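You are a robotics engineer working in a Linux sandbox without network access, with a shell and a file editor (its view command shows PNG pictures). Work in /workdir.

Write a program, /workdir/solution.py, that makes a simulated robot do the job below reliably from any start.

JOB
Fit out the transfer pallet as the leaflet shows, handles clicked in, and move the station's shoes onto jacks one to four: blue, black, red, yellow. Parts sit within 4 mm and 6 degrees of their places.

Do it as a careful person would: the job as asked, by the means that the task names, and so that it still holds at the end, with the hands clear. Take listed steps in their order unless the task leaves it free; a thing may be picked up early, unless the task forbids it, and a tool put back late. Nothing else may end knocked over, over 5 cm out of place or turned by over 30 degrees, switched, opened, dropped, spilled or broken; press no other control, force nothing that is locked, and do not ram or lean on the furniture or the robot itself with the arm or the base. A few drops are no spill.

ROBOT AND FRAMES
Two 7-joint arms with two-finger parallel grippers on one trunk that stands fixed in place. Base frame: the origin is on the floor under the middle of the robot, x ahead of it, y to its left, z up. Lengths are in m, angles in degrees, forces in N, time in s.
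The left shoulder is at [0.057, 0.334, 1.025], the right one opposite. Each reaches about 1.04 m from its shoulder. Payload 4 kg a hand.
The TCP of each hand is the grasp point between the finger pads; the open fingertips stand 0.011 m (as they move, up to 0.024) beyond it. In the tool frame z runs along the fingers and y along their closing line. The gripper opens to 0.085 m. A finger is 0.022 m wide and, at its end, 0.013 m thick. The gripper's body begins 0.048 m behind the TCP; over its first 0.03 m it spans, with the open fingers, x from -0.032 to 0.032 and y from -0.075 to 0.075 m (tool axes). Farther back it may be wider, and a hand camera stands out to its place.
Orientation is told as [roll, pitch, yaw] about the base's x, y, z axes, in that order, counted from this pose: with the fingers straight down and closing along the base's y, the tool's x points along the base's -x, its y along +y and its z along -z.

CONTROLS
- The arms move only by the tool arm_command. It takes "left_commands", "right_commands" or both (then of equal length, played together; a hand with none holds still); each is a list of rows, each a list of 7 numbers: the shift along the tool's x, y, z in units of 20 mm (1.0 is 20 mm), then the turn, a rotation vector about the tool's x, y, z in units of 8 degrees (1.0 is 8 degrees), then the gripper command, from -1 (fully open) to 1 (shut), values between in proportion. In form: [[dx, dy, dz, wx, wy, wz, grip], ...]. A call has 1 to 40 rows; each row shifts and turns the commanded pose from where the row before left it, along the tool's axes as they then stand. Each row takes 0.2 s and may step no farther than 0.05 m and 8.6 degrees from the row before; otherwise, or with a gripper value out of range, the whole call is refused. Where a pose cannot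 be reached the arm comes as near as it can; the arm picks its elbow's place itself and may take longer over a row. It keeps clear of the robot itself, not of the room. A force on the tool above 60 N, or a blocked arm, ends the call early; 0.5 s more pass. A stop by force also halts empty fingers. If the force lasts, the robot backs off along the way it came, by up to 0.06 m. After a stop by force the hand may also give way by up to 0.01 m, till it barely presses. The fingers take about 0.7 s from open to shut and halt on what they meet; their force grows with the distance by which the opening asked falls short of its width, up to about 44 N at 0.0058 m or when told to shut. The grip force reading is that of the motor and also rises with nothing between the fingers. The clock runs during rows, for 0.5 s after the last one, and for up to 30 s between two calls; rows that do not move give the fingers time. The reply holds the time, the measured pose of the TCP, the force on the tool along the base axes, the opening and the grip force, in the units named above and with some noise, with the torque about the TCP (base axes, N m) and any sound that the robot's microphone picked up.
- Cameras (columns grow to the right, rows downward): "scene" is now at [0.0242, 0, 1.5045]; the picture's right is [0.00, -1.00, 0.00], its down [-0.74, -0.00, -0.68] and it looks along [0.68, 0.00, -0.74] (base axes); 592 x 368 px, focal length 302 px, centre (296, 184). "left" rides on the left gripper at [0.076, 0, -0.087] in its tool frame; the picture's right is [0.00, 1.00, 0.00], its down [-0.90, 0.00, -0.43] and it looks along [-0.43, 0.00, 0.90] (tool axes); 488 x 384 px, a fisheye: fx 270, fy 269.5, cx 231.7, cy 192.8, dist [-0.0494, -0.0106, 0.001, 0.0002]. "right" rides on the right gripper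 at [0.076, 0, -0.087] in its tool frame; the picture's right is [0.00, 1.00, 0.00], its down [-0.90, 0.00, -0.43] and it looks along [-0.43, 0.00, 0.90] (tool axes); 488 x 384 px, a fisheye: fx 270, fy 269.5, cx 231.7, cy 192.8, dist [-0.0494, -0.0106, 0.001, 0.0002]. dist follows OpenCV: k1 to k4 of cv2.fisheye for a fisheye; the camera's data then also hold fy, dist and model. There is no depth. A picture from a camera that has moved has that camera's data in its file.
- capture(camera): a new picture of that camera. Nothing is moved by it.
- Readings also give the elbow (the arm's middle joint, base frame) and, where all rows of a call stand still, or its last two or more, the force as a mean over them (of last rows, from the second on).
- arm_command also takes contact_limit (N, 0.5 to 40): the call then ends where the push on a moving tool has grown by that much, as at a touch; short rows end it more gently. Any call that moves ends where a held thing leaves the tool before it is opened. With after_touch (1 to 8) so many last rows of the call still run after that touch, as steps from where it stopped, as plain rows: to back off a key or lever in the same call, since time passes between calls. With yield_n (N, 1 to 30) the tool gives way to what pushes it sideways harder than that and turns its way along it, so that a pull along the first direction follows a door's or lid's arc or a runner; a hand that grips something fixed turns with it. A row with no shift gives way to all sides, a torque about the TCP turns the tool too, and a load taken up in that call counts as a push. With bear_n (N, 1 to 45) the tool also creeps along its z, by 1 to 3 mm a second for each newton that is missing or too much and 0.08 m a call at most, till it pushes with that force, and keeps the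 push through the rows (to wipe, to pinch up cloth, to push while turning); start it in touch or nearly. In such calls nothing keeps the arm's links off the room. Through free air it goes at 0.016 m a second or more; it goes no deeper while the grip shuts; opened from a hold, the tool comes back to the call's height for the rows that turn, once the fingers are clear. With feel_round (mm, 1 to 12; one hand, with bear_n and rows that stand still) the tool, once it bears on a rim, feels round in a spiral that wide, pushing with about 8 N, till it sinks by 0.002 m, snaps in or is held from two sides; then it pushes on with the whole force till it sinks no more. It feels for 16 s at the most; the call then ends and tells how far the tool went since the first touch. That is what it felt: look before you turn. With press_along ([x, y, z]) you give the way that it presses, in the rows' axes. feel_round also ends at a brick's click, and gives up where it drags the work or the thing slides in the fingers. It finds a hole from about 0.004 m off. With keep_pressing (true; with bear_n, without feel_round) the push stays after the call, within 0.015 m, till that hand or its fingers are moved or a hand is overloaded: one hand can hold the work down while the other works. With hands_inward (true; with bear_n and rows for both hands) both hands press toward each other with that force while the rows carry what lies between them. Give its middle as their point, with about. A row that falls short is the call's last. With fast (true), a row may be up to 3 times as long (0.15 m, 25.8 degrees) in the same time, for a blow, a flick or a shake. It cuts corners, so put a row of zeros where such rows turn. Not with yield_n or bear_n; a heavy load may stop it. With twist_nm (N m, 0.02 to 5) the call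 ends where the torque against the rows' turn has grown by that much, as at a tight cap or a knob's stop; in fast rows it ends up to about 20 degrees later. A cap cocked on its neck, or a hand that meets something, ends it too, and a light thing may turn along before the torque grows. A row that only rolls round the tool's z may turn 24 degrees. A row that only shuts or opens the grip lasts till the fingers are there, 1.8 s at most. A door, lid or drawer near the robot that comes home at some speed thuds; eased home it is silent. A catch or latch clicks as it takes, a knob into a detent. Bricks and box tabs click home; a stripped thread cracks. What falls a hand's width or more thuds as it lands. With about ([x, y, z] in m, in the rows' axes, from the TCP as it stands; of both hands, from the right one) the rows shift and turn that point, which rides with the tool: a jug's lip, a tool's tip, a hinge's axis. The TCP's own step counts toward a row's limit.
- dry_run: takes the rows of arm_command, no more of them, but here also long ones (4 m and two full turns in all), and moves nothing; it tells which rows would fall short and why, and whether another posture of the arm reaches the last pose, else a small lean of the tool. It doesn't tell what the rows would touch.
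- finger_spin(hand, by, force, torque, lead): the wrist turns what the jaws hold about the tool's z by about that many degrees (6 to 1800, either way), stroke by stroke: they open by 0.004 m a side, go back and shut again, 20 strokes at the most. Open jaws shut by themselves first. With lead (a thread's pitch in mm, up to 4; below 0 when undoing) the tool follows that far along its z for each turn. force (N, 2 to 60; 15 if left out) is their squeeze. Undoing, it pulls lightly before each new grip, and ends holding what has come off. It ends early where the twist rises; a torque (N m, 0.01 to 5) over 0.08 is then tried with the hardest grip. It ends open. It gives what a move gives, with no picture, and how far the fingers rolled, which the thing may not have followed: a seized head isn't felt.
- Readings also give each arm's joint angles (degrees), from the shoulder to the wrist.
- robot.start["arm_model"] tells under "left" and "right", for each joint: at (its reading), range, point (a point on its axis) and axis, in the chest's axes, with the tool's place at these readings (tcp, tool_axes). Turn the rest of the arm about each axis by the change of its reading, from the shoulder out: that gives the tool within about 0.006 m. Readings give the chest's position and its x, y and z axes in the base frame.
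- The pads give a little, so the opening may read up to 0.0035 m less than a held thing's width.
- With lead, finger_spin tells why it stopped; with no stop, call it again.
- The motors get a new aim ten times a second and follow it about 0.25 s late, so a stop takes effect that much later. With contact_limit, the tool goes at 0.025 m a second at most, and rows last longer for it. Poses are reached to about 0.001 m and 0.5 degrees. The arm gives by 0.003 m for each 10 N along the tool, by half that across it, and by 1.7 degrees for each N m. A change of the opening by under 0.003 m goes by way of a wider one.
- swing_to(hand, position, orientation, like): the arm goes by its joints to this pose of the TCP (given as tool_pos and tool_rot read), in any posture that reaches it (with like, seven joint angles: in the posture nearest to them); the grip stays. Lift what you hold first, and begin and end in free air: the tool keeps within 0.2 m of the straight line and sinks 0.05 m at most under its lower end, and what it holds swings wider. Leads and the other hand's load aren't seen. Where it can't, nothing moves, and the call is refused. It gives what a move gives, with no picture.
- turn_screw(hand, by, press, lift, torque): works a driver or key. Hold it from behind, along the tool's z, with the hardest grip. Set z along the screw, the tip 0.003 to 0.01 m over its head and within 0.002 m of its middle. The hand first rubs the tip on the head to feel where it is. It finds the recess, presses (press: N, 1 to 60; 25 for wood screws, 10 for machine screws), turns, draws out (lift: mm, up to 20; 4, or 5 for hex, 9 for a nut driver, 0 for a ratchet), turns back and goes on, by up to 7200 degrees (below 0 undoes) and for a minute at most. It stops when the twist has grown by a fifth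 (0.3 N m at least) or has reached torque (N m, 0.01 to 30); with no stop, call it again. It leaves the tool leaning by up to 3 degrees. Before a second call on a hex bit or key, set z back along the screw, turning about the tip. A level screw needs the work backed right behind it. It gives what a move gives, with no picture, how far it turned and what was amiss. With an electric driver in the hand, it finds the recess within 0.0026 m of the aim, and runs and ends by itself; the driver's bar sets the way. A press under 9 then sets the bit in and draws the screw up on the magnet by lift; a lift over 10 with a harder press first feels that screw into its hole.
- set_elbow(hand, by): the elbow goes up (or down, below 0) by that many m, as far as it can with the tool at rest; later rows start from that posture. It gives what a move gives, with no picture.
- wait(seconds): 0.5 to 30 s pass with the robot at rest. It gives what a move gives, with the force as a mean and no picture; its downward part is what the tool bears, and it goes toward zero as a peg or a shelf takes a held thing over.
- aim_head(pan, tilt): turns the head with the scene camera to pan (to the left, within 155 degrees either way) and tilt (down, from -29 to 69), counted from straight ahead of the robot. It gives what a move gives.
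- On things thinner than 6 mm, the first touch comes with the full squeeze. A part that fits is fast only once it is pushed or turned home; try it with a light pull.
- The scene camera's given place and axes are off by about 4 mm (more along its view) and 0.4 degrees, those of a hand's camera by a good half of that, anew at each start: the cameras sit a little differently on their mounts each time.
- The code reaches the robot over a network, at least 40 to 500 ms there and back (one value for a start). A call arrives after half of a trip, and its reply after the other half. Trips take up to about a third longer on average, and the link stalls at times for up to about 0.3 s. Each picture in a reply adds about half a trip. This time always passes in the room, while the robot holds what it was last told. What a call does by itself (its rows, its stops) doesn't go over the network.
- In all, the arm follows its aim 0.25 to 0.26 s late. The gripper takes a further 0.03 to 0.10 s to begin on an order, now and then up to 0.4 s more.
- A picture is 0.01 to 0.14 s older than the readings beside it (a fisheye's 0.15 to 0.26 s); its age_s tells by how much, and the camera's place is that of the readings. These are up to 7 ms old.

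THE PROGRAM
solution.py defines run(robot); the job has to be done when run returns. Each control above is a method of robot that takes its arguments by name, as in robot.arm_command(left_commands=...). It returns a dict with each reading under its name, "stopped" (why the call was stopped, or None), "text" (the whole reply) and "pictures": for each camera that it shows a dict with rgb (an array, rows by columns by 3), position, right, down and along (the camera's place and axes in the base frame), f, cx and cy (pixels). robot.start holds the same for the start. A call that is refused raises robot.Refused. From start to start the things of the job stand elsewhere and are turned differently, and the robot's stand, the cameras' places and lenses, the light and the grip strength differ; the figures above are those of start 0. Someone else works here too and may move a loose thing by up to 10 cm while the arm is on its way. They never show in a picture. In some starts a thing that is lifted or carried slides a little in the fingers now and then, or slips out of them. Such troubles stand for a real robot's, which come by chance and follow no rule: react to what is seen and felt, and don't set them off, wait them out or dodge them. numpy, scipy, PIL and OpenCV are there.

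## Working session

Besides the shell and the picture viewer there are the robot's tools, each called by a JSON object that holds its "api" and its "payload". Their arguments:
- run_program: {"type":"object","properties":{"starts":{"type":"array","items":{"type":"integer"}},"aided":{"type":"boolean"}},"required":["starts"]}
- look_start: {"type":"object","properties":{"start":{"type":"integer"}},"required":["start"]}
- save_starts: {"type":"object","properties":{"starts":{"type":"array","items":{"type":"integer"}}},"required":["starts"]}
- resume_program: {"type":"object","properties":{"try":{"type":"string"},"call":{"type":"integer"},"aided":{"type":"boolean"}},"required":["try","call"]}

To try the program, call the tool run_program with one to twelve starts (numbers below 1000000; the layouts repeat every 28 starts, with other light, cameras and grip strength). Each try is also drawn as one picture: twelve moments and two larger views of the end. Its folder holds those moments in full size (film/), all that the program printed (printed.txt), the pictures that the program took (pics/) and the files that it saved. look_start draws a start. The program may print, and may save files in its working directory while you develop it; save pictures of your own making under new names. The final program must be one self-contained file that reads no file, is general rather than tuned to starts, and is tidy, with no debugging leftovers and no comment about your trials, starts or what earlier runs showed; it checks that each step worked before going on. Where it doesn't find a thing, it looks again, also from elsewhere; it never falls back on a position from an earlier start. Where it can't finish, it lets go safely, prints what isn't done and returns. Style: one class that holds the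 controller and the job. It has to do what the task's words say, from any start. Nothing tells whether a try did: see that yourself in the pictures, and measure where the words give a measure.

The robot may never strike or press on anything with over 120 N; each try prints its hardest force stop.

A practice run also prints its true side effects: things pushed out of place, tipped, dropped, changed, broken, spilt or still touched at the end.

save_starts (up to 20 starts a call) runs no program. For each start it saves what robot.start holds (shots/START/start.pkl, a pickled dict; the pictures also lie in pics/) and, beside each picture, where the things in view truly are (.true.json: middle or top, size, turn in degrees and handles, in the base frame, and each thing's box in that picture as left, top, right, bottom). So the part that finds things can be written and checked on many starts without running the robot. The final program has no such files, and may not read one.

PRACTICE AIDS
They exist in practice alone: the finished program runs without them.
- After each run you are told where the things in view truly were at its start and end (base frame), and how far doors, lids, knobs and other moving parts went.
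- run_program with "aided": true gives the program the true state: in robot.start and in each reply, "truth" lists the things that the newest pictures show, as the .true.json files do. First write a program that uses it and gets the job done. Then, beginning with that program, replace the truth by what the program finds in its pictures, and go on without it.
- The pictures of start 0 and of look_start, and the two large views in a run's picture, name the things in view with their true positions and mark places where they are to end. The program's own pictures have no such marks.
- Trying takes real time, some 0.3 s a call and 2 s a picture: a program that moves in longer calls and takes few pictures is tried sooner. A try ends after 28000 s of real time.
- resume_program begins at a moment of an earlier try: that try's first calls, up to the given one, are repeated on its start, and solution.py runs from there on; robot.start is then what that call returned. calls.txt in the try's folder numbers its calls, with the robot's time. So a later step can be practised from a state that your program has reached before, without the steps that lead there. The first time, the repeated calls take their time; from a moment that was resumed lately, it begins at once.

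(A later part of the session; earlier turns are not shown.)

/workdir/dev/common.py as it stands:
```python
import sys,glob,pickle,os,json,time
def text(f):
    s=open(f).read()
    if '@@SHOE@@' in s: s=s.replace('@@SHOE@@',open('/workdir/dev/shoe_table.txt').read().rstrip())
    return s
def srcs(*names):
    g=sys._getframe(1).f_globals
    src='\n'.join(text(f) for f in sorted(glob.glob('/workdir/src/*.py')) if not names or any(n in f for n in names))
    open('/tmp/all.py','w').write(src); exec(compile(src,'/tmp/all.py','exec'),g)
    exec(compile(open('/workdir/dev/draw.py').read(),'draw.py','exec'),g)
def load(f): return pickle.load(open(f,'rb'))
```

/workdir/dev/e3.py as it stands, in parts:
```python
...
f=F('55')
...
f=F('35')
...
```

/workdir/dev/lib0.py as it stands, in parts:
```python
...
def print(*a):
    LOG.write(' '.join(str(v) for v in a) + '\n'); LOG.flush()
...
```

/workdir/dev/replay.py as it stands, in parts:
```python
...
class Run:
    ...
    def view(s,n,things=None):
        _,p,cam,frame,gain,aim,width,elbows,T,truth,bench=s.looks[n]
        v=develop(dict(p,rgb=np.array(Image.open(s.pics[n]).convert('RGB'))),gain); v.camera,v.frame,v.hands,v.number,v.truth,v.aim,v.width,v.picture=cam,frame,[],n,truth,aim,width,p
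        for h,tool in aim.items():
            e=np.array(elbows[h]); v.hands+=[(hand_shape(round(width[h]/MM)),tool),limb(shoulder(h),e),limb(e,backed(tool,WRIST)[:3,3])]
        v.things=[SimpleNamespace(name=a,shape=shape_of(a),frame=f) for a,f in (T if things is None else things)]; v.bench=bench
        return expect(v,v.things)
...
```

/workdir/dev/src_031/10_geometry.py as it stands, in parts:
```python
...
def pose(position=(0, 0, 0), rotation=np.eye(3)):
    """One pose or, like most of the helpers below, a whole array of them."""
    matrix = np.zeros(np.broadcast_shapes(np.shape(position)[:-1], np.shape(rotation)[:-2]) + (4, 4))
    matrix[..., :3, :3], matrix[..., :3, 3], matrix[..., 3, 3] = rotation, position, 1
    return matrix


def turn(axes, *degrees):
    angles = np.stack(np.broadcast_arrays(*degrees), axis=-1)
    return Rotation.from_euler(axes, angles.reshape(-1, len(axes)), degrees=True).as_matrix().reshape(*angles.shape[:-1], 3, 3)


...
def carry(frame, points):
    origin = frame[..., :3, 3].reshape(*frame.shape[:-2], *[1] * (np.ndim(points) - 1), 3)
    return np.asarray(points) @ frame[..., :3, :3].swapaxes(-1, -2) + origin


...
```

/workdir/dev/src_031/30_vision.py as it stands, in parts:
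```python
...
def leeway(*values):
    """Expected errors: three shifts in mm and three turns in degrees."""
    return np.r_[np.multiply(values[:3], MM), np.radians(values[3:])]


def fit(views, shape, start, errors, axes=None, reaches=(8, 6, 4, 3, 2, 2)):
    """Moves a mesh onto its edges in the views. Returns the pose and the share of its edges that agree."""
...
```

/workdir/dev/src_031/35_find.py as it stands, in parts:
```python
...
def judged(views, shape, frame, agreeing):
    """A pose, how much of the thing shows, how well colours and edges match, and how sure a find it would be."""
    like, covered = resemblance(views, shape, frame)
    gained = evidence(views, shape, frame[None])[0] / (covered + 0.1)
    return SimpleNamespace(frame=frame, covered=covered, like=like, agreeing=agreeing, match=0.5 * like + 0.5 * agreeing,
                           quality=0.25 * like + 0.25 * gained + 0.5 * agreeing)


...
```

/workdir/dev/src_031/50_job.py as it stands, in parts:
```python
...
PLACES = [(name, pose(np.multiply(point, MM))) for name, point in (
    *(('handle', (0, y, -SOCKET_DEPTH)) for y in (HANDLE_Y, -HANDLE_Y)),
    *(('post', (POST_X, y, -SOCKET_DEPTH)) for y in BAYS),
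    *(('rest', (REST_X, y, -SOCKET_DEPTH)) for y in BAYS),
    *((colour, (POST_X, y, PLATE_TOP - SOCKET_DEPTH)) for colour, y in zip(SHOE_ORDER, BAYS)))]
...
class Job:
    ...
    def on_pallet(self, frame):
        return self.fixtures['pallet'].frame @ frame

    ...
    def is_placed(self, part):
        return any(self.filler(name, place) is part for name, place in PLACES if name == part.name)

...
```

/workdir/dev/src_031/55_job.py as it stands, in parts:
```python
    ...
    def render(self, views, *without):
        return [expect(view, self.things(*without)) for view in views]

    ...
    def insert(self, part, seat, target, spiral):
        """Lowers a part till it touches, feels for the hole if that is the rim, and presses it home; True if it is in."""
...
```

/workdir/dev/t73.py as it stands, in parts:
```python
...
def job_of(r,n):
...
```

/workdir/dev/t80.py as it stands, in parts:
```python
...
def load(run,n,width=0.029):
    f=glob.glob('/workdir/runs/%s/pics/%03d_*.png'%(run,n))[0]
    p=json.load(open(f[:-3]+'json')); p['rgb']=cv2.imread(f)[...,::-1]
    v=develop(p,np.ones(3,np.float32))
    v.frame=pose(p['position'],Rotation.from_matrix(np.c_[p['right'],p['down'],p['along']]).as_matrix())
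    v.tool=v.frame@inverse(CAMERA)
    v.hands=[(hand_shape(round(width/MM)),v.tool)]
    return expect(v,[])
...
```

```bash
cd /workdir && ls runs | tr '\n' ' '; cat > dev/t81.py <<'E'
import sys,glob,pickle,zlib,numpy as np
def heading(f): return np.degrees(np.arctan2(f[1,0],f[0,0]))
A=[];B=[]
for r in sorted(glob.glob('/workdir/runs/*')):
    S=sorted(glob.glob(r+'/state*.z'))
    if len(S)<5: continue
    try:
        L=pickle.load(open(r+'/looks.pkl','rb'))
    except Exception: continue
    s0=pickle.loads(zlib.decompress(open(S[0],'rb').read())); s1=pickle.loads(zlib.decompress(open(S[-1],'rb').read()))
    # last truth
    T=None
    with open(r+'/looks.pkl','rb') as f:
        looks=[]
        while True:
            try: looks.append(pickle.load(f))
            except Exception: break
    shoes=[p for p in s1['parts'] if p['kind']=='shoe' and p['frame'] is not None]
    out=[]
    for p in shoes:
        t=None
        for l in looks[::-1][:8]:
            for q in l[9] or []:
                if 'shoe' in q['name'] and np.linalg.norm(np.array(q['centre'][:2])-(p['frame'][:2,3]-(0.058,0)))<0.02: t=q;break
            if t: break
        if t: out.append((p['name'],round(heading(p['frame']),1),round((t['yaw']%360)-180,1), round(1000*(t['centre'][1]-p['frame'][1,3]),1)));B.append(out[-1])
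    st=[(p['name'],round(heading(p['frame']),1)) for p in s0['parts'] if p['kind']=='shoe' and p['frame'] is not None and p['frame'][2,2]>0.9999]
    A+=st
    print(r[-12:],'pallet %.1f'%heading(s1['fixtures']['pallet']['frame']),out)
for n in ('blue','black','red','yellow'):
    a=np.array([v for k,v in A if k==n] or [0]); b=np.array([v[1:] for v in B if v[0]==n and abs(v[2])<8])
    print(n,'station est %.2f+-%.2f'%(np.median(a),a.std()),'end est',b[:,0].mean().round(2),b[:,0].std().round(2),'true',b[:,1].mean().round(2),b[:,1].std().round(2),'err',(b[:,1]-b[:,0]).mean().round(2),(b[:,1]-b[:,0]).std().round(2),len(b))
E
python3 dev/t81.py | tail -60
```

```text
002_start1 004_start0 005_start0 006_start0 007_start0 010_start1 010_start11 010_start14 010_start2 010_start3 010_start8 011_start2 012_start2 013_start2 014_start2 015_start2 016_start12 016_start19 016_start2 016_start27 016_start8 016_start9 017_start12 017_start2 017_start27 017_start9 018_start112 018_start117 018_start118 018_start123 018_start125 018_start128 018_start133 018_start134 019_start118 019_start125 019_start128 020_start141 020_start142 020_start143 020_start144 020_start146 020_start147 020_start150 020_start153 021_start153 022_start155 022_start157 022_start158 022_start163 022_start164 022_start165 022_start166 022_start181 023_start157 023_start200 023_start201 023_start203 023_start204 023_start205 023_start207 023_start208 023_start210 024_start200 025_start211 025_start212 025_start214 025_start215 025_start216 025_start217 025_start218 025_start219 025_start220 025_start221 026_start218 027_start218 028_start222 028_start223 028_start224 028_start225 028_start226 028_start227 028_start228 028_start229 028_start230 028_start231 029_start232 029_start233 029_start234 029_start235 029_start236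 029_start237 029_start238 029_start239 029_start240 029_start241 030_start242 030_start243 030_start244 030_start245 030_start246 030_start247 030_start248 030_start249 031_start250 031_start251 031_start252 031_start253 031_start254 031_start255 031_start256 031_start257 031_start258 031_start259 018_start128 pallet -0.1 [('blue', np.float64(-0.1), -1.0, np.float64(3.6)), ('black', np.float64(-0.1), -1.0, np.float64(3.6)), ('red', np.float64(-0.1), -1.0, np.float64(3.6)), ('yellow', np.float64(-0.1), 0.0, np.float64(2.6))]
018_start133 pallet -0.0 [('blue', np.float64(-1.7), -2.0, np.float64(8.1)), ('red', np.float64(8.5), 9.0, np.float64(-9.8)), ('yellow', np.float64(-0.3), 3.0, np.float64(-0.7))]
018_start134 pallet 0.1 [('blue', np.float64(0.1), -1.0, np.float64(1.7)), ('black', np.float64(0.1), 0.0, np.float64(1.7)), ('red', np.float64(0.1), -1.0, np.float64(1.7)), ('yellow', np.float64(0.1), 0.0, np.float64(0.7))]
020_start141 pallet -0.1 [('blue', np.float64(4.9), 4.0, np.float64(-4.1)), ('black', np.float64(-0.1), 0.0, np.float64(2.4)), ('red', np.float64(-0.1), 0.0, np.float64(2.4))]
020_start142 pallet 0.0 [('blue', np.float64(0.0), 1.0, np.float64(0.8)), ('black', np.float64(0.0), 0.0, np.float64(0.8)), ('red', np.float64(0.0), 0.0, np.float64(1.8)), ('yellow', np.float64(0.0), 1.0, np.float64(1.8))]
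020_start143 pallet -0.2 [('blue', np.float64(-0.0), 0.0, np.float64(2.6)), ('black', np.float64(-0.1), 0.0, np.float64(2.3)), ('yellow', np.float64(-0.0), 0.0, np.float64(1.8))]
020_start144 pallet 0.2 [('blue', np.float64(2.6), 2.0, np.float64(2.6)), ('black', np.float64(0.2), 0.0, np.float64(3.2)), ('red', np.float64(0.2), 0.0, np.float64(2.2)), ('yellow', np.float64(0.2), -2.0, np.float64(4.2))]
020_start146 pallet 0.1 [('blue', np.float64(0.1), -1.0, np.float64(3.7)), ('black', np.float64(0.1), -1.0, np.float64(2.7)), ('red', np.float64(0.1), 0.0, np.float64(2.7)), ('yellow', np.float64(0.1), -1.0, np.float64(3.7))]
020_start147 pallet 0.1 [('black', np.float64(-0.6), 0.0, np.float64(1.3)), ('yellow', np.float64(2.4), 3.0, np.float64(-1.0))]
020_start150 pallet -0.0 [('blue', np.float64(-0.2), 0.0, np.float64(2.5)), ('black', np.float64(-0.0), 0.0, np.float64(2.2)), ('yellow', np.float64(-0.3), 0.0, np.float64(2.9))]
020_start153 pallet -0.1 [('blue', np.float64(-0.1), 0.0, np.float64(2.4)), ('black', np.float64(-0.1), -1.0, np.float64(3.4)), ('red', np.float64(-0.1), 0.0, np.float64(3.4)), ('yellow', np.float64(-0.1), -2.0, np.float64(4.4))]
022_start155 pallet 0.0 [('blue', np.float64(42.9), 44.0, np.float64(-8.8)), ('black', np.float64(-1.9), -1.0, np.float64(3.5)), ('red', np.float64(3.3), 3.0, np.float64(-1.3)), ('yellow', np.float64(0.7), -1.0, np.float64(-1.3))]
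022_start158 pallet -0.1 [('blue', np.float64(-0.1), -1.0, np.float64(4.5)), ('red', np.float64(-1.7), 0.0, np.float64(3.3))]
022_start163 pallet -0.2 [('blue', np.float64(-1.8), -1.0, np.float64(3.1)), ('black', np.float64(-0.2), 0.0, np.float64(1.1)), ('red', np.float64(-0.2), 0.0, np.float64(0.1)), ('yellow', np.float64(-0.2), -1.0, np.float64(1.1))]
022_start164 pallet 0.1 [('blue', np.float64(2.3), 2.0, np.float64(3.3)), ('red', np.float64(0.1), 0.0, np.float64(1.6)), ('yellow', np.float64(0.1), -1.0, np.float64(3.6))]
022_start165 pallet -0.1 [('blue', np.float64(-0.1), 2.0, np.float64(2.1)), ('black', np.float64(-0.1), 1.0, np.float64(4.1)), ('red', np.float64(-0.1), 0.0, np.float64(5.1)), ('yellow', np.float64(-0.1), 0.0, np.float64(4.1))]
022_start166 pallet -0.2 [('blue', np.float64(-0.2), -1.0, np.float64(1.7)), ('black', np.float64(-0.2), 0.0, np.float64(1.7)), ('red', np.float64(-0.2), 0.0, np.float64(1.7)), ('yellow', np.float64(-0.2), 0.0, np.float64(1.7))]
022_start181 pallet -0.2 [('blue', np.float64(-0.2), -1.0, np.float64(1.8)), ('black', np.float64(-0.2), 0.0, np.float64(2.8)), ('red', np.float64(-0.2), -1.0, np.float64(3.8)), ('yellow', np.float64(-0.2), 0.0, np.float64(3.8))]
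023_start157 pallet 0.0 [('blue', np.float64(0.0), 2.0, np.float64(0.3)), ('black', np.float64(0.0), -1.0, np.float64(3.3)), ('red', np.float64(0.0), 1.0, np.float64(1.3)), ('yellow', np.float64(0.0), -2.0, np.float64(4.3))]
023_start200 pallet -0.0 [('blue', np.float64(-0.1), 0.0, np.float64(2.5)), ('black', np.float64(0.3), 0.0, np.float64(2.0)), ('yellow', np.float64(0.1), 0.0, np.float64(2.0))]
023_start201 pallet -0.1 [('blue', np.float64(-0.1), 0.0, np.float64(2.6)), ('black', np.float64(-0.1), 1.0, np.float64(1.6)), ('red', np.float64(-0.1), -1.0, np.float64(3.6)), ('yellow', np.float64(-0.1), 1.0, np.float64(2.6))]
023_start203 pallet 0.0 [('blue', np.float64(0.0), -1.0, np.float64(2.6)), ('black', np.float64(0.0), -2.0, np.float64(2.6)), ('red', np.float64(0.0), -2.0, np.float64(3.6)), ('yellow', np.float64(0.0), -1.0, np.float64(2.6))]
023_start204 pallet -0.1 [('blue', np.float64(-0.1), 3.0, np.float64(-0.8)), ('black', np.float64(-0.1), 0.0, np.float64(1.2)), ('red', np.float64(-0.1), -1.0, np.float64(2.2)), ('yellow', np.float64(-0.1), -2.0, np.float64(4.2))]
023_start205 pallet -0.0 [('blue', np.float64(-0.0), 1.0, np.float64(0.4)), ('black', np.float64(-0.0), -1.0, np.float64(2.4)), ('red', np.float64(-0.0), -1.0, np.float64(3.4)), ('yellow', np.float64(-0.0), 0.0, np.float64(2.4))]
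023_start207 pallet -0.1 [('blue', np.float64(-0.1), 1.0, np.float64(1.9)), ('black', np.float64(-0.1), -1.0, np.float64(2.9)), ('red', np.float64(-0.1), -1.0, np.float64(3.9)), ('yellow', np.float64(-0.1), 1.0, np.float64(1.9))]
023_start208 pallet 0.1 [('blue', np.float64(0.1), 0.0, np.float64(2.2)), ('black', np.float64(0.1), -1.0, np.float64(3.2)), ('red', np.float64(0.1), 0.0, np.float64(2.2)), ('yellow', np.float64(0.1), -2.0, np.float64(4.2))]
023_start210 pallet -0.1 [('black', np.float64(-0.1), -1.0, np.float64(3.7)), ('red', np.float64(-0.1), 0.0, np.float64(3.7)), ('yellow', np.float64(-0.1), -1.0, np.float64(3.7))]
025_start211 pallet -0.1 [('blue', np.float64(-0.1), -1.0, np.float64(3.2)), ('black', np.float64(-0.1), 0.0, np.float64(2.2)), ('red', np.float64(-0.1), 0.0, np.float64(2.2)), ('yellow', np.float64(-0.1), -1.0, np.float64(3.2))]
025_start212 pallet -0.0 [('blue', np.float64(-0.0), -1.0, np.float64(2.7)), ('black', np.float64(-0.0), 0.0, np.float64(1.7)), ('red', np.float64(-4.7), -5.0, np.float64(6.9)), ('yellow', np.float64(-0.0), -2.0, np.float64(3.7))]
025_start214 pallet 0.1 [('blue', np.float64(0.1), 1.0, np.float64(0.8)), ('black', np.float64(0.1), -3.0, np.float64(5.8)), ('red', np.float64(0.1), -1.0, np.float64(4.8)), ('yellow', np.float64(0.1), -1.0, np.float64(3.8))]
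025_start215 pallet 0.1 [('blue', np.float64(0.1), 2.0, np.float64(-0.1)), ('black', np.float64(0.1), 1.0, np.float64(0.9)), ('red', np.float64(0.1), -1.0, np.float64(2.9)), ('yellow', np.float64(0.1), -1.0, np.float64(2.9))]
025_start216 pallet -0.1 [('blue', np.float64(-0.1), 0.0, np.float64(1.4)), ('black', np.float64(-0.1), -1.0, np.float64(3.4)), ('red', np.float64(-0.1), -1.0, np.float64(3.4)), ('yellow', np.float64(-0.1), -2.0, np.float64(4.4))]
025_start217 pallet -0.2 [('blue', np.float64(-0.2), 1.0, np.float64(-0.1)), ('black', np.float64(-0.2), 1.0, np.float64(1.9)), ('red', np.float64(-0.2), 2.0, np.float64(-0.1)), ('yellow', np.float64(-0.2), 0.0, np.float64(1.9))]
025_start218 pallet -0.1 [('blue', np.float64(-0.1), -1.0, np.float64(2.5)), ('black', np.float64(-0.1), 0.0, np.float64(2.5)), ('red', np.float64(-0.1), -2.0, np.float64(3.5)), ('yellow', np.float64(-4.0), -4.0, np.float64(7.1))]
025_start219 pallet -0.2 [('blue', np.float64(-0.2), 0.0, np.float64(1.3)), ('black', np.float64(-0.2), -1.0, np.float64(3.3)), ('red', np.float64(-0.2), 0.0, np.float64(2.3)), ('yellow', np.float64(-0.2), -1.0, np.float64(2.3))]
025_start220 pallet 0.0 [('blue', np.float64(0.0), 0.0, np.float64(1.7)), ('black', np.float64(0.0), 0.0, np.float64(1.7)), ('red', np.float64(0.0), -1.0, np.float64(2.7)), ('yellow', np.float64(0.0), -1.0, np.float64(4.7))]
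025_start221 pallet -0.1 [('blue', np.float64(-0.1), -1.0, np.float64(2.6)), ('black', np.float64(-0.1), -1.0, np.float64(1.6)), ('red', np.float64(-0.1), 1.0, np.float64(0.6)), ('yellow', np.float64(-0.1), -1.0, np.float64(2.6))]
026_start218 pallet -0.1 [('blue', np.float64(0.1), 0.0, np.float64(2.2)), ('black', np.float64(0.4), 0.0, np.float64(1.9)), ('yellow', np.float64(-0.0), 0.0, np.float64(2.6))]
028_start222 pallet -0.1 [('blue', np.float64(0.4), 0.0, np.float64(1.6)), ('black', np.float64(-0.1), -1.0, np.float64(3.6)), ('red', np.float64(-0.4), -1.0, np.float64(3.6)), ('yellow', np.float64(0.3), 0.0, np.float64(1.5))]
028_start223 pallet -0.3 [('blue', np.float64(-0.2), 0.0, np.float64(2.9)), ('black', np.float64(-1.2), -2.0, np.float64(4.8)), ('red', np.float64(-0.7), 0.0, np.float64(2.8)), ('yellow', np.float64(-1.7), -2.0, np.float64(5.0))]
028_start224 pallet -0.0 [('blue', np.float64(-0.1), 0.0, np.float64(3.2)), ('black', np.float64(-0.0), 1.0, np.float64(0.0)), ('red', np.float64(0.3), 0.0, np.float64(2.2)), ('yellow', np.float64(0.7), 1.0, np.float64(2.2))]
028_start225 pallet -0.0 [('blue', np.float64(-1.1), 0.0, np.float64(1.8)), ('black', np.float64(0.3), 1.0, np.float64(0.7)), ('red', np.float64(-0.0), -1.0, np.float64(1.9)), ('yellow', np.float64(-0.0), -1.0, np.float64(2.1))]
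028_start226 pallet 0.0 [('blue', np.float64(0.0), 0.0, np.float64(1.4)), ('black', np.float64(-0.6), -1.0, np.float64(2.3)), ('red', np.float64(0.9), 0.0, np.float64(3.5)), ('yellow', np.float64(0.0), 0.0, np.float64(2.4))]
028_start227 pallet 0.2 [('blue', np.float64(-1.8), -1.0, np.float64(2.8)), ('black', np.float64(-0.4), -1.0, np.float64(3.0)), ('red', np.float64(0.5), 0.0, np.float64(2.1)), ('yellow', np.float64(-0.9), -1.0, np.float64(3.0))]
028_start228 pallet 0.1 [('blue', np.float64(0.2), 0.0, np.float64(2.7)), ('black', np.float64(-0.1), 0.0, np.float64(2.5)), ('red', np.float64(1.1), 1.0, np.float64(1.6)), ('yellow', np.float64(-1.1), -1.0, np.float64(4.7))]
028_start229 pallet -0.0 [('blue', np.float64(-0.0), 0.0, np.float64(1.8)), ('black', np.float64(-0.8), 0.0, np.float64(2.7)), ('red', np.float64(-1.7), -2.0, np.float64(4.0)), ('yellow', np.float64(-0.0), 0.0, np.float64(2.8))]
028_start230 pallet -0.1 [('blue', np.float64(-0.8), 0.0, np.float64(0.7)), ('black', np.float64(-0.0), 0.0, np.float64(-0.2)), ('red', np.float64(-1.6), -1.0, np.float64(1.8)), ('yellow', np.float64(-0.9), -1.0, np.float64(2.1))]
028_start231 pallet -0.1 [('blue', np.float64(-0.8), 0.0, np.float64(2.7)), ('black', np.float64(-0.2), 0.0, np.float64(3.9)), ('red', np.float64(-2.7), -3.0, np.float64(5.8)), ('yellow', np.float64(-1.6), -1.0, np.float64(4.6))]
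030_start242 pallet 0.6 [('blue', np.float64(-0.2), 0.0, np.float64(1.5)), ('black', np.float64(0.8), 1.0, np.float64(1.6)), ('red', np.float64(-1.4), -2.0, np.float64(3.8)), ('yellow', np.float64(0.6), 0.0, np.float64(1.6))]
030_start243 pallet -0.0 [('blue', np.float64(-0.0), 1.0, np.float64(0.3)), ('black', np.float64(0.5), 0.0, np.float64(1.5)), ('red', np.float64(-0.0), 0.0, np.float64(1.3)), ('yellow', np.float64(-0.0), -1.0, np.float64(3.3))]
030_start244 pallet -0.1 [('blue', np.float64(0.3), 0.0, np.float64(2.4)), ('black', np.float64(-0.2), -1.0, np.float64(3.5)), ('red', np.float64(1.3), 0.0, np.float64(1.5)), ('yellow', np.float64(-0.1), -1.0, np.float64(4.3))]
030_start245 pallet -0.0 [('blue', np.float64(-1.4), -1.0, np.float64(2.7)), ('black', np.float64(-0.3), 0.0, np.float64(2.7)), ('red', np.float64(0.0), 0.0, np.float64(1.9)), ('yellow', np.float64(-0.5), -1.0, np.float64(2.9))]
030_start246 pallet 0.0 [('blue', np.float64(-1.4), -1.0, np.float64(3.3)), ('black', np.float64(-2.1), -1.0, np.float64(4.1)), ('red', np.float64(0.0), 0.0, np.float64(1.3)), ('yellow', np.float64(-0.5), -1.0, np.float64(2.3))]
030_start247 pallet 0.0 [('blue', np.float64(-0.8), -1.0, np.float64(2.9)), ('black', np.float64(-0.8), -1.0, np.float64(2.9)), ('red', np.float64(-0.6), -1.0, np.float64(3.2)), ('yellow', np.float64(-1.1), -2.0, np.float64(4.2))]
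030_start248 pallet -0.1 [('blue', np.float64(-1.2), -1.0, np.float64(3.2)), ('black', np.float64(-1.2), -2.0, np.float64(3.4)), ('yellow', np.float64(-0.1), 0.0, np.float64(1.3))]
030_start249 pallet -0.1 [('blue', np.float64(-0.9), 0.0, np.float64(1.3)), ('black', np.float64(0.6), 1.0, np.float64(0.3)), ('red', np.float64(-1.2), -1.0, np.float64(3.5)), ('yellow', np.float64(-0.8), -1.0, np.float64(2.6))]
blue station est -0.10+-0.14 end est -0.09 0.93 true 0.0 1.15 err 0.09 0.93 64
black station est 0.00+-0.16 end est -0.15 0.46 true -0.45 0.9 err -0.3 0.88 67
red station est -0.30+-0.27 end est -0.2 1.01 true -0.54 1.15 err -0.34 0.78 54
yellow station est 0.00+-0.13 end est -0.15 0.7 true -0.51 1.16 err -0.36 0.99 67
```

```bash
cd /workdir && cat dev/replay.py; cat dev/t73.py; grep -n "check" runs/030_*/log.txt | head -30; ls dev | tail -30; grep -n "def alike" -A8 solution.py
```

```text
import sys; sys.path.insert(0,'/workdir/dev')
from common import *
srcs()
from PIL import Image
def loadall(f):
    out=[]
    with open(f,'rb') as h:
        while True:
            try: out.append(pickle.load(h))
            except EOFError: return out
def ypr(f): return Rotation.from_matrix(f[:3,:3]).as_euler('ZYX',degrees=True)
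def delta(a,b,axes=None):
    R=np.eye(3) if axes is None else axes[:3,:3]
    return np.r_[(b-a)[:3,3]@R*1000,np.degrees(spin_of(b[:3,:3]@a[:3,:3].T))@R]
class Run:
    def __init__(s,d):
        s.d=d if os.path.exists(d) else sorted(glob.glob('/workdir/runs/%s*'%d))[0]; L=loadall(s.d+'/looks.pkl'); s.looks={l[0]:l for l in L}
        byplace={}
        for f in sorted(glob.glob(s.d+'/pics/*.png'),key=lambda f:int(os.path.basename(f).split('_')[0])):
            byplace.setdefault(os.path.basename(f).split('_')[1][:-4],[]).append(int(os.path.basename(f).split('_')[0]))
        s.pics,off={},2
        for n,l in s.looks.items() if byplace else ():
            k=min(byplace[l[2]],key=lambda k:abs(k-n-off)+1000*(k==0)) if s.pics or n<100 else [k for k in byplace[l[2]] if k][0]
            off=k-n; s.pics[n]='%s/pics/%03d_%s.png'%(s.d,k,l[2])
        s.tracks={t[0]:t for t in loadall(s.d+'/tracks.pkl')}
    def view(s,n,things=None):
        _,p,cam,frame,gain,aim,width,elbows,T,truth,bench=s.looks[n]
        v=develop(dict(p,rgb=np.array(Image.open(s.pics[n]).convert('RGB'))),gain); v.camera,v.frame,v.hands,v.number,v.truth,v.aim,v.width,v.picture=cam,frame,[],n,truth,aim,width,p
        for h,tool in aim.items():
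            e=np.array(elbows[h]); v.hands+=[(hand_shape(round(width[h]/MM)),tool),limb(shoulder(h),e),limb(e,backed(tool,WRIST)[:3,3])]
        v.things=[SimpleNamespace(name=a,shape=shape_of(a),frame=f) for a,f in (T if things is None else things)]; v.bench=bench
        return expect(v,v.things)
    def track(s,n):
        _,name,start,errors,axes,result,T=s.tracks[n]; return s.view(n,T),shape_of(name),start,errors,axes,result
    def state(s,n):
        import zlib; return pickle.loads(zlib.decompress(open(s.d+'/state%04d.z'%n,'rb').read()))
def hand_outline(v,im,k):
    h=v.camera
    for f,half in zip(*hand_blocks(round(v.width[h]/MM))):
        if f[2,3]<-0.06: continue
        P=project(v,carry(v.aim[h]@f,np.array(list(product((-1,1),repeat=3)))*half))
        for a in range(8):
            for b in (1,2,4):
                if a&b: cv2.line(im,tuple(((P[a]+.5)*k-.5).astype(int)),tuple(((P[a-b]+.5)*k-.5).astype(int)),(255,80,80),1)
if __name__=='__main__':
    r=Run(sys.argv[1]); ims=[]
    for n in sys.argv[2:]:
        n=int(n)
        if n in r.tracks:
            v,shape,start,errors,axes,result=r.track(n); im=draw(v,shape,result,k=1.36,full=True)
        else:
            v=r.view(n); im=None
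            for t in v.things: im=draw(v,t.shape,t.frame,k=1.36,full=True,im=im)
        cv2.putText(im,str(n),(10,25),0,0.8,(255,255,0),2); ims.append(im)
    save(sheet(ims))
import sys; sys.path.insert(0,'/workdir/dev')
from replay import *
import re
def job_of(r,n):
    st=r.state(n); j=Job.__new__(Job)
    j.__dict__.update({k:v for k,v in st.items() if k not in('parts','fixtures','n')})
    j.inland=st['inland'].astype(np.float32)
    j.parts=[SimpleNamespace(**p,shape=shape_of(p['name'])) for p in st['parts']]
    j.fixtures={k:SimpleNamespace(**f,shape=shape_of(k)) for k,f in st['fixtures'].items()}
    w={h:(j.load(h).width if j.load(h) else 0.085) for h in HANDS}
    j.reply={h+'_gripper_width':w[h] for h in HANDS}
    return j
if __name__=='__main__':
  for d in sorted(glob.glob('/workdir/runs/02[58]_*')+glob.glob('/workdir/runs/030_*')):
    if not os.path.exists(d+'/log.txt'): continue
    r=Run(d)
    for m in re.finditer(r'#(\d+) t\d+ inspect (\w+)',open(d+'/log.txt').read()):
        try: j=job_of(r,int(m.group(1)))
        except FileNotFoundError: continue
        part=[p for p in j.parts if p.hand][0]; hand=part.hand; other=OTHER[hand]; j.aim[other]=home(other); start=j.aim[hand]
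        out=[]
        for unsure in (False,True):
            part.unsure=unsure; j.set_aim(hand,start)
            rise=j.headroom(hand,start)
            tools=j.meeting_spots(part)@inverse(part.hold)
            tool=tools[(reaching_over(hand,tools)-10*ATTITUDES[:,2]@part.frame[2,:3]).argmin()]
            up=j.headroom(hand,tool); goal=within_reach(hand,shifted(tool,UP*up)); j.set_aim(hand,goal)
            T=vantages(other,carry(part.frame,part.shape.middle),0.17+1.2*part.shape.radius,j.bench+0.13,5)
            ok=(j.headroom(other,T)==0)&np.isfinite(reaching_over(other,T))
            out.append('rise %3.0f up %3.0f z %4.0f str %.1f views %d'%(rise*1000,up*1000,goal[2,3]*1000,strain(hand,goal),ok.sum()))
        print(os.path.basename(d),m.group(1),m.group(2),' | '.join(out))
runs/030_start242/log.txt:370:#662 t1321 check 
runs/030_start242/log.txt:421:#761 t1508 check 
runs/030_start243/log.txt:445:#900 t1809 check 
runs/030_start243/log.txt:501:#1016 t2034 check 
runs/030_start244/log.txt:304:#515 t1034 check 
runs/030_start244/log.txt:361:#619 t1268 check 
runs/030_start245/log.txt:287:#484 t907 check 
runs/030_start245/log.txt:344:#588 t1130 check 
runs/030_start246/log.txt:284:#497 t914 check 
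runs/030_start246/log.txt:296:#519 t980 check 
runs/030_start246/log.txt:378:#657 t1270 check 
runs/030_start247/log.txt:452:#812 t1894 check 
runs/030_start248/log.txt:349:#644 t1346 check 
runs/030_start248/log.txt:409:#762 t1601 check 
runs/030_start249/log.txt:278:#458 t836 check 
runs/030_start249/log.txt:331:#555 t1018 check 
t63.py
t64.py
t65.py
t66.py
t67.py
t68.py
t69.py
t7.py
t70.py
t71.py
t72.py
t73.py
t8.py
t80.py
t81.py
t9.py
tr.py
trace.py
world1.pkl
world11.pkl
world14.pkl
world2.pkl
world3.pkl
world8.pkl
worlds.py
x1.py
x2.py
x3.py
x4.py
x5.py
1062:def alike(frames, frame, distance=0.012, degrees=20):
1063-    return ((np.linalg.norm(frames[..., :3, 3] - frame[:3, 3], axis=-1) < distance)
1064-            & ((frames[..., :3, :3] * frame[:3, :3]).sum(axis=(-1, -2)) > 1 + 2 * np.cos(np.radians(degrees))))
1065-
1066-
1067-def varied(grips, costs, count=70):
1068-    """Indices of the cheapest grips, leaving out those much like a cheaper one."""
1069-    left, chosen = np.argsort(costs)[:np.isfinite(costs).sum()], []
1070-    while len(left) and len(chosen) < count:
```

```bash
cd /workdir && cat > dev/t82.py <<'E'
import sys; sys.path.insert(0,'/workdir/dev')
from t73 import *
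rows=[]
for d in sorted(glob.glob('/workdir/runs/030_*')+glob.glob('/workdir/runs/028_*')):
    r=Run(d)
    for m in re.finditer(r'#(\d+) t\d+ check',open(d+'/log.txt').read()):
        n=int(m.group(1)); j=job_of(r,n)
        ns=[k for k in r.looks if k>n][:7 if '030' in d else 4]
        views=[r.view(k) for k in ns]
        for p in j.parts:
            if p.kind=='shoe' and j.is_placed(p):
                ts=[q for v in views for q in v.truth or [] if 'shoe' in q['name'] and np.linalg.norm(np.array(q['centre'][:2])-(p.frame[:2,3]-(0.058,0)))<0.02]
                if not ts: continue
                t=ts[0]; out=[]
                y0=round(j.fixtures['pallet'].frame[1,3]/0.05-0.1)*0.05+0.005
                place=[pl for nm,pl in PLACES if nm==p.name][0]
                ty=1000*(t['centre'][1]-j.on_pallet(place)[1,3])-2.1
                for off in (0,3,-3):
                    start=p.frame@pose(rotation=turn('z',off))
                    seen=judged(views,p.shape,*fit(j.render(views,p),p.shape,start,leeway(0.7,0.7,0.01,0.01,0.01,3),start))
                    out.append((heading(seen.frame),1000*(carry(seen.frame,p.shape.middle)-carry(j.on_pallet(place),p.shape.middle))[1],seen.match))
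                print(os.path.basename(d),n,'%-6s was %.1f true %d %.1f |'%(p.name,heading(p.frame),t['yaw']%360-180,ty),' | '.join('%.1f %.1f m%.2f'%o for o in out),flush=True)
                rows.append((heading(p.frame),t['yaw']%360-180,ty,*out[0]))
R=np.array(rows); print('before err',(R[:,0]-R[:,1]).mean(),(R[:,0]-R[:,1]).std(),'after',(R[:,3]-R[:,1]).mean(),(R[:,3]-R[:,1]).std(),'y',(R[:,4]-R[:,2]).mean(),(R[:,4]-R[:,2]).std())
E
python3 dev/t82.py
```

```text
028_start222 611 blue   was 0.4 true 0 -0.8 | -0.1 -1.0 m0.69 | 1.2 -1.9 m0.63 | -1.8 0.4 m0.59
028_start222 611 black  was -0.2 true -1 1.2 | -0.9 0.2 m0.78 | -0.2 -0.3 m0.75 | -1.1 0.3 m0.78
028_start222 611 red    was -0.5 true -1 1.2 | -0.9 0.1 m0.73 | 0.6 -1.1 m0.66 | -1.2 0.3 m0.72
028_start222 611 yellow was 0.2 true 0 -0.8 | -0.2 -1.4 m0.66 | 1.6 -2.7 m0.62 | -2.0 0.6 m0.54
028_start223 493 blue   was -0.1 true 0 0.2 | -0.7 0.0 m0.72 | 1.3 -1.4 m0.61 | -2.1 1.1 m0.62
028_start223 493 black  was -1.0 true -2 2.2 | -2.3 1.5 m0.81 | 0.4 -0.7 m0.66 | -2.8 1.8 m0.80
028_start223 493 red    was -0.5 true 0 0.2 | -0.6 0.1 m0.75 | -0.2 -0.0 m0.75 | -0.8 0.3 m0.75
028_start223 493 yellow was -1.5 true -2 2.2 | -2.2 1.3 m0.75 | -1.5 0.9 m0.74 | -2.4 1.5 m0.75
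028_start224 555 blue   was -0.1 true 0 1.1 | -0.9 -0.1 m0.71 | 0.7 -1.3 m0.63 | -1.7 0.5 m0.67
028_start224 555 black  was -0.1 true 1 -1.9 | 0.7 -1.3 m0.79 | 0.8 -1.5 m0.78 | -1.7 0.7 m0.65
028_start224 555 red    was 0.3 true 0 0.1 | -0.1 0.6 m0.79 | 1.0 -0.4 m0.70 | -0.2 0.7 m0.79
028_start224 555 yellow was 0.7 true 1 0.1 | 0.7 0.3 m0.71 | 3.2 -2.2 m0.56 | 0.4 0.8 m0.69
028_start225 742 blue   was -1.0 true 0 0.4 | -0.0 0.2 m0.75 | 0.2 0.1 m0.75 | -2.4 2.2 m0.57
028_start225 742 black  was 0.3 true 1 -0.6 | 0.6 -0.8 m0.80 | 0.9 -0.9 m0.80 | -0.2 -0.2 m0.74
028_start225 742 red    was -0.0 true -1 0.4 | -0.7 -0.2 m0.78 | -0.5 -0.2 m0.77 | -0.8 -0.1 m0.78
028_start225 742 yellow was 0.0 true -1 0.4 | -0.7 -0.1 m0.77 | 0.4 -0.9 m0.70 | -0.9 0.0 m0.76
028_start226 602 blue   was -0.1 true 0 -1.7 | -0.3 -1.8 m0.69 | 0.3 -2.2 m0.66 | -3.6 1.7 m0.50
028_start226 602 black  was -0.7 true -1 -0.7 | -0.6 -0.5 m0.81 | -0.4 -0.6 m0.80 | -2.5 1.1 m0.65
028_start226 602 red    was 0.8 true 0 0.3 | 0.1 -0.4 m0.78 | 1.1 -1.1 m0.73 | -0.1 -0.3 m0.78
028_start226 602 yellow was -0.1 true 0 -0.7 | -0.2 -1.3 m0.70 | 0.4 -1.7 m0.69 | -1.5 -0.4 m0.61
028_start227 469 blue   was -2.0 true -1 0.8 | -1.0 1.5 m0.66 | -0.1 1.0 m0.64 | -3.0 3.1 m0.57
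028_start227 469 black  was -0.5 true -1 0.8 | -0.5 0.5 m0.79 | 0.1 0.1 m0.78 | -0.9 0.7 m0.78
028_start227 469 red    was 0.4 true 0 -0.2 | 0.3 -0.2 m0.78 | 0.8 -0.6 m0.77 | 0.0 -0.1 m0.77
028_start227 469 yellow was -1.0 true -1 0.8 | -1.3 -0.4 m0.71 | -0.6 -0.9 m0.71 | -1.3 0.2 m0.69
028_start228 478 blue   was 0.1 true 0 -0.7 | -0.1 -1.9 m0.68 | 0.4 -2.3 m0.66 | -0.9 -1.0 m0.62
028_start228 478 black  was -0.2 true 0 -0.7 | -0.1 -1.1 m0.73 | 0.3 -1.4 m0.74 | -1.6 0.1 m0.66
028_start228 478 red    was 1.0 true 1 -1.7 | 1.3 -2.3 m0.70 | 1.9 -2.8 m0.68 | -1.2 -0.2 m0.56
028_start228 478 yellow was -1.2 true -1 1.3 | -1.1 0.5 m0.63 | -0.1 -0.3 m0.60 | -3.9 2.2 m0.52
028_start229 877 blue   was -0.1 true 0 -0.7 | -0.2 -0.5 m0.72 | 0.2 -0.8 m0.69 | -1.5 0.4 m0.62
028_start229 877 black  was -1.0 true 0 0.3 | -0.3 -0.4 m0.76 | -0.1 -0.5 m0.75 | -1.6 0.8 m0.67
028_start229 877 red    was -1.8 true -2 1.3 | -1.8 0.8 m0.74 | -1.5 0.6 m0.74 | -2.2 1.1 m0.71
028_start229 877 yellow was -0.1 true 0 0.3 | 0.1 -0.5 m0.70 | 0.4 -0.7 m0.69 | -0.9 0.3 m0.61
028_start230 730 blue   was -0.9 true 0 -0.4 | -0.8 0.9 m0.63 | 0.7 -0.3 m0.60 | -1.7 1.7 m0.61
028_start230 730 black  was -0.1 true 0 -1.4 | 0.1 -0.6 m0.73 | 0.5 -0.9 m0.73 | -1.0 0.4 m0.68
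028_start230 730 red    was -1.7 true -1 0.6 | -1.4 1.3 m0.74 | -1.0 1.0 m0.74 | -1.8 1.6 m0.72
028_start230 730 yellow was -1.0 true -1 0.6 | -1.4 0.7 m0.68 | -0.6 -0.0 m0.66 | -1.8 1.1 m0.67
028_start231 519 blue   was -0.7 true 0 0.7 | -0.6 0.5 m0.70 | 0.8 -0.5 m0.64 | -2.1 1.6 m0.61
028_start231 519 black  was -0.1 true 0 1.7 | -0.5 0.6 m0.73 | 0.6 -0.3 m0.70 | -0.6 0.7 m0.73
028_start231 519 red    was -2.6 true -3 3.7 | -2.8 2.3 m0.73 | -2.3 1.9 m0.72 | -3.0 2.6 m0.72
028_start231 519 yellow was -1.6 true -1 2.7 | -1.3 1.3 m0.71 | -0.7 0.8 m0.69 | -2.5 2.4 m0.63
030_start242 662 blue   was -0.3 true 0 -1.7 | -0.1 -0.9 m0.73 | 0.3 -1.2 m0.74 | -1.2 0.2 m0.63
030_start242 662 black  was -1.3 true -1 -0.7 | -0.7 -0.2 m0.79 | -0.6 -0.3 m0.79 | -3.5 2.5 m0.60
030_start242 662 red    was -1.5 true -2 0.3 | -2.3 1.3 m0.73 | -2.1 1.1 m0.74 | -2.4 1.3 m0.72
030_start242 662 yellow was 0.6 true -1 -0.7 | -0.3 -0.7 m0.69 | -0.0 -0.8 m0.68 | -0.8 -0.3 m0.67
030_start242 761 blue   was -0.2 true 0 -0.6 | -0.3 0.1 m0.71 | 0.1 -0.0 m0.71 | -0.9 0.5 m0.67
030_start242 761 black  was 0.8 true 1 -0.6 | 0.6 -0.5 m0.79 | 0.7 -0.5 m0.79 | 0.4 -0.4 m0.80
030_start242 761 red    was -1.4 true -2 1.4 | -2.0 2.2 m0.75 | -1.8 2.1 m0.74 | -2.1 2.2 m0.76
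030_start242 761 yellow was 0.6 true 0 -0.7 | -0.4 0.5 m0.71 | 0.2 0.0 m0.66 | -0.6 0.7 m0.71
030_start243 900 blue   was -0.1 true 1 -2.1 | 0.6 -1.6 m0.58 | 1.0 -1.9 m0.59 | -2.8 1.7 m0.44
030_start243 900 black  was 0.5 true 0 -1.1 | 0.0 -1.5 m0.72 | 0.2 -2.0 m0.71 | -0.3 -1.0 m0.69
030_start243 900 red    was -0.1 true 0 -1.1 | -0.3 -1.1 m0.70 | -0.1 -1.4 m0.70 | -0.4 -0.9 m0.67
030_start243 900 yellow was -0.1 true -2 0.9 | -1.4 0.7 m0.66 | -0.5 -0.0 m0.59 | -1.7 1.1 m0.64
030_start243 1016 blue   was -0.0 true 1 -0.9 | -0.2 -0.9 m0.59 | 0.7 -1.5 m0.58 | -1.0 0.5 m0.56
030_start243 1016 black  was 0.5 true 0 0.1 | -0.1 -0.3 m0.70 | 0.7 -0.9 m0.67 | -0.6 0.1 m0.70
030_start243 1016 red    was -0.0 true 0 0.1 | -0.5 0.4 m0.69 | -0.1 0.1 m0.67 | -0.6 0.5 m0.69
030_start243 1016 yellow was -0.0 true -1 2.1 | -1.2 1.9 m0.67 | 2.0 -1.4 m0.53 | -1.4 2.1 m0.68
030_start244 515 blue   was -0.2 true 0 -0.7 | -0.5 -2.0 m0.67 | -0.3 -2.1 m0.69 | -2.5 0.7 m0.55
030_start244 515 black  was -0.2 true -1 0.3 | -1.0 -0.4 m0.77 | -0.8 -0.5 m0.76 | -1.3 -0.3 m0.76
030_start244 515 red    was 1.3 true 0 -1.7 | 0.4 -2.1 m0.72 | 0.6 -2.4 m0.71 | 0.2 -1.9 m0.71
030_start244 515 yellow was -0.1 true -1 1.3 | -1.5 0.7 m0.69 | -0.7 -0.2 m0.65 | -1.9 1.2 m0.69
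030_start244 619 blue   was 0.4 true 0 0.2 | -0.4 -0.9 m0.67 | -0.0 -1.1 m0.65 | -0.9 -0.5 m0.63
030_start244 619 black  was -0.1 true -1 1.2 | -1.1 0.8 m0.78 | 0.9 -0.8 m0.63 | -1.3 0.9 m0.78
030_start244 619 red    was 1.4 true 0 -0.8 | 0.3 -1.1 m0.75 | 0.6 -1.4 m0.74 | 0.2 -1.0 m0.75
030_start244 619 yellow was -0.0 true -1 2.2 | -1.6 1.3 m0.69 | -0.8 0.6 m0.65 | -1.7 1.4 m0.69
030_start245 484 blue   was -1.4 true -1 -0.0 | -1.0 0.3 m0.63 | -0.3 -0.2 m0.62 | -3.2 2.4 m0.54
030_start245 484 black  was -0.3 true 0 -0.0 | -0.2 -0.1 m0.71 | 0.2 -0.4 m0.71 | -1.7 1.1 m0.67
030_start245 484 red    was -0.2 true 0 -1.0 | -0.2 -0.4 m0.70 | 0.1 -0.6 m0.70 | -0.5 0.2 m0.69
030_start245 484 yellow was -0.5 true -1 1.0 | -0.8 0.2 m0.67 | -0.4 0.1 m0.66 | -1.7 0.9 m0.64
030_start245 588 blue   was -1.4 true -1 0.7 | -1.0 1.0 m0.62 | -0.4 0.7 m0.61 | -1.8 1.7 m0.58
030_start245 588 black  was -0.3 true 0 0.7 | -0.3 0.5 m0.76 | 0.1 0.2 m0.76 | -0.9 0.8 m0.75
030_start245 588 red    was 0.1 true 0 -0.3 | -0.1 -0.0 m0.69 | 0.4 -0.3 m0.68 | -0.5 0.2 m0.68
030_start245 588 yellow was -0.5 true -1 0.7 | -0.7 1.1 m0.67 | 0.6 -0.1 m0.60 | -1.0 1.3 m0.67
030_start246 497 blue   was -1.6 true -1 0.1 | -1.3 0.1 m0.64 | -1.0 -0.2 m0.63 | -3.6 2.0 m0.50
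030_start246 497 black  was -2.3 true -1 1.1 | -1.6 0.8 m0.73 | -1.2 0.5 m0.73 | -4.3 3.6 m0.57
030_start246 497 red    was -0.2 true 0 -1.9 | -0.2 -1.7 m0.71 | 0.0 -1.9 m0.72 | -1.1 -0.5 m0.62
030_start246 497 yellow was 1.3 true 1 -2.9 | 1.4 -3.2 m0.65 | 1.8 -3.6 m0.65 | 0.8 -2.5 m0.62
030_start246 519 blue   was -1.6 true -1 0.1 | -1.3 0.3 m0.67 | -1.1 0.2 m0.66 | -2.4 1.2 m0.59
030_start246 519 black  was -2.3 true -1 1.1 | -1.6 1.2 m0.74 | -1.3 1.1 m0.73 | -2.3 1.8 m0.68
030_start246 519 red    was -0.2 true 0 -1.9 | -0.3 -1.4 m0.68 | 0.1 -1.7 m0.67 | -1.1 -0.4 m0.61
030_start246 519 yellow was 1.3 true 1 -2.9 | 1.6 -3.3 m0.64 | 2.0 -3.7 m0.64 | 0.8 -2.5 m0.60
030_start246 657 blue   was -1.6 true -1 0.9 | -1.3 1.1 m0.72 | -1.1 1.0 m0.71 | -2.1 1.6 m0.67
030_start246 657 black  was -2.2 true -1 1.9 | -1.4 1.9 m0.75 | -1.2 1.8 m0.75 | -1.9 2.3 m0.72
030_start246 657 red    was -0.1 true 0 -1.1 | -0.4 -0.7 m0.71 | -0.1 -1.0 m0.70 | -0.6 -0.5 m0.70
030_start246 657 yellow was -0.6 true -1 -0.1 | -0.5 -0.4 m0.66 | -0.1 -0.8 m0.67 | -1.1 0.3 m0.63
030_start247 812 blue   was -0.9 true -1 0.8 | -1.2 0.9 m0.66 | -0.7 0.6 m0.64 | -1.8 1.6 m0.63
030_start247 812 black  was -0.9 true -1 0.8 | -0.8 0.4 m0.75 | -0.3 -0.0 m0.73 | -1.7 1.2 m0.71
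030_start247 812 red    was -0.7 true -1 0.8 | -1.1 0.6 m0.73 | -0.8 0.3 m0.72 | -1.2 0.7 m0.73
030_start247 812 yellow was -1.2 true -2 1.8 | -1.6 0.8 m0.71 | -1.0 0.2 m0.69 | -2.1 1.3 m0.69
030_start248 644 blue   was -6.0 true -6 4.7 | -6.0 4.6 m0.64 | -3.3 2.4 m0.54 | -6.5 5.1 m0.63
030_start248 644 black  was -1.3 true -2 0.7 | -2.2 0.4 m0.75 | -1.4 -0.1 m0.74 | -2.7 1.0 m0.74
030_start248 644 yellow was -0.1 true 0 -0.3 | -0.2 -0.4 m0.65 | 0.4 -0.9 m0.65 | -1.0 0.6 m0.62
030_start248 762 blue   was -1.2 true -1 1.2 | -1.3 0.9 m0.66 | -0.5 0.3 m0.62 | -2.5 1.9 m0.63
030_start248 762 black  was -1.2 true -2 1.2 | -1.8 1.0 m0.79 | -1.2 0.7 m0.77 | -2.3 1.4 m0.77
030_start248 762 yellow was -0.0 true 0 -0.8 | 0.3 -0.6 m0.71 | 0.5 -0.9 m0.72 | 0.0 -0.4 m0.71
030_start249 458 blue   was -1.0 true 0 0.4 | -0.9 0.4 m0.66 | -0.6 0.2 m0.66 | -1.6 1.0 m0.63
030_start249 458 black  was 0.5 true 1 -0.6 | 0.4 -0.8 m0.77 | 0.7 -1.0 m0.76 | -0.1 -0.5 m0.75
030_start249 458 red    was -0.6 true -1 1.4 | -1.1 1.5 m0.75 | 0.4 0.4 m0.64 | -1.2 1.5 m0.75
030_start249 458 yellow was -0.9 true -1 1.4 | -1.2 1.1 m0.70 | -0.6 0.6 m0.66 | -1.6 1.4 m0.68
030_start249 555 blue   was -0.8 true 0 0.1 | -0.9 0.5 m0.62 | -0.2 0.1 m0.65 | -1.8 1.2 m0.61
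030_start249 555 black  was 0.6 true 1 -0.9 | 0.4 -0.7 m0.78 | 0.9 -1.0 m0.78 | -0.0 -0.5 m0.77
030_start249 555 red    was -1.2 true -1 2.1 | -1.4 1.8 m0.73 | -1.0 1.5 m0.72 | -1.5 1.9 m0.72
030_start249 555 yellow was -0.8 true -1 1.1 | -1.3 0.9 m0.71 | -1.0 0.7 m0.70 | -1.3 1.2 m0.70
before err 0.041338216825433365 0.647512133396916 after -0.1582900499600317 0.3563481218228803 y -0.16062765242412513 0.5734971499294119
```

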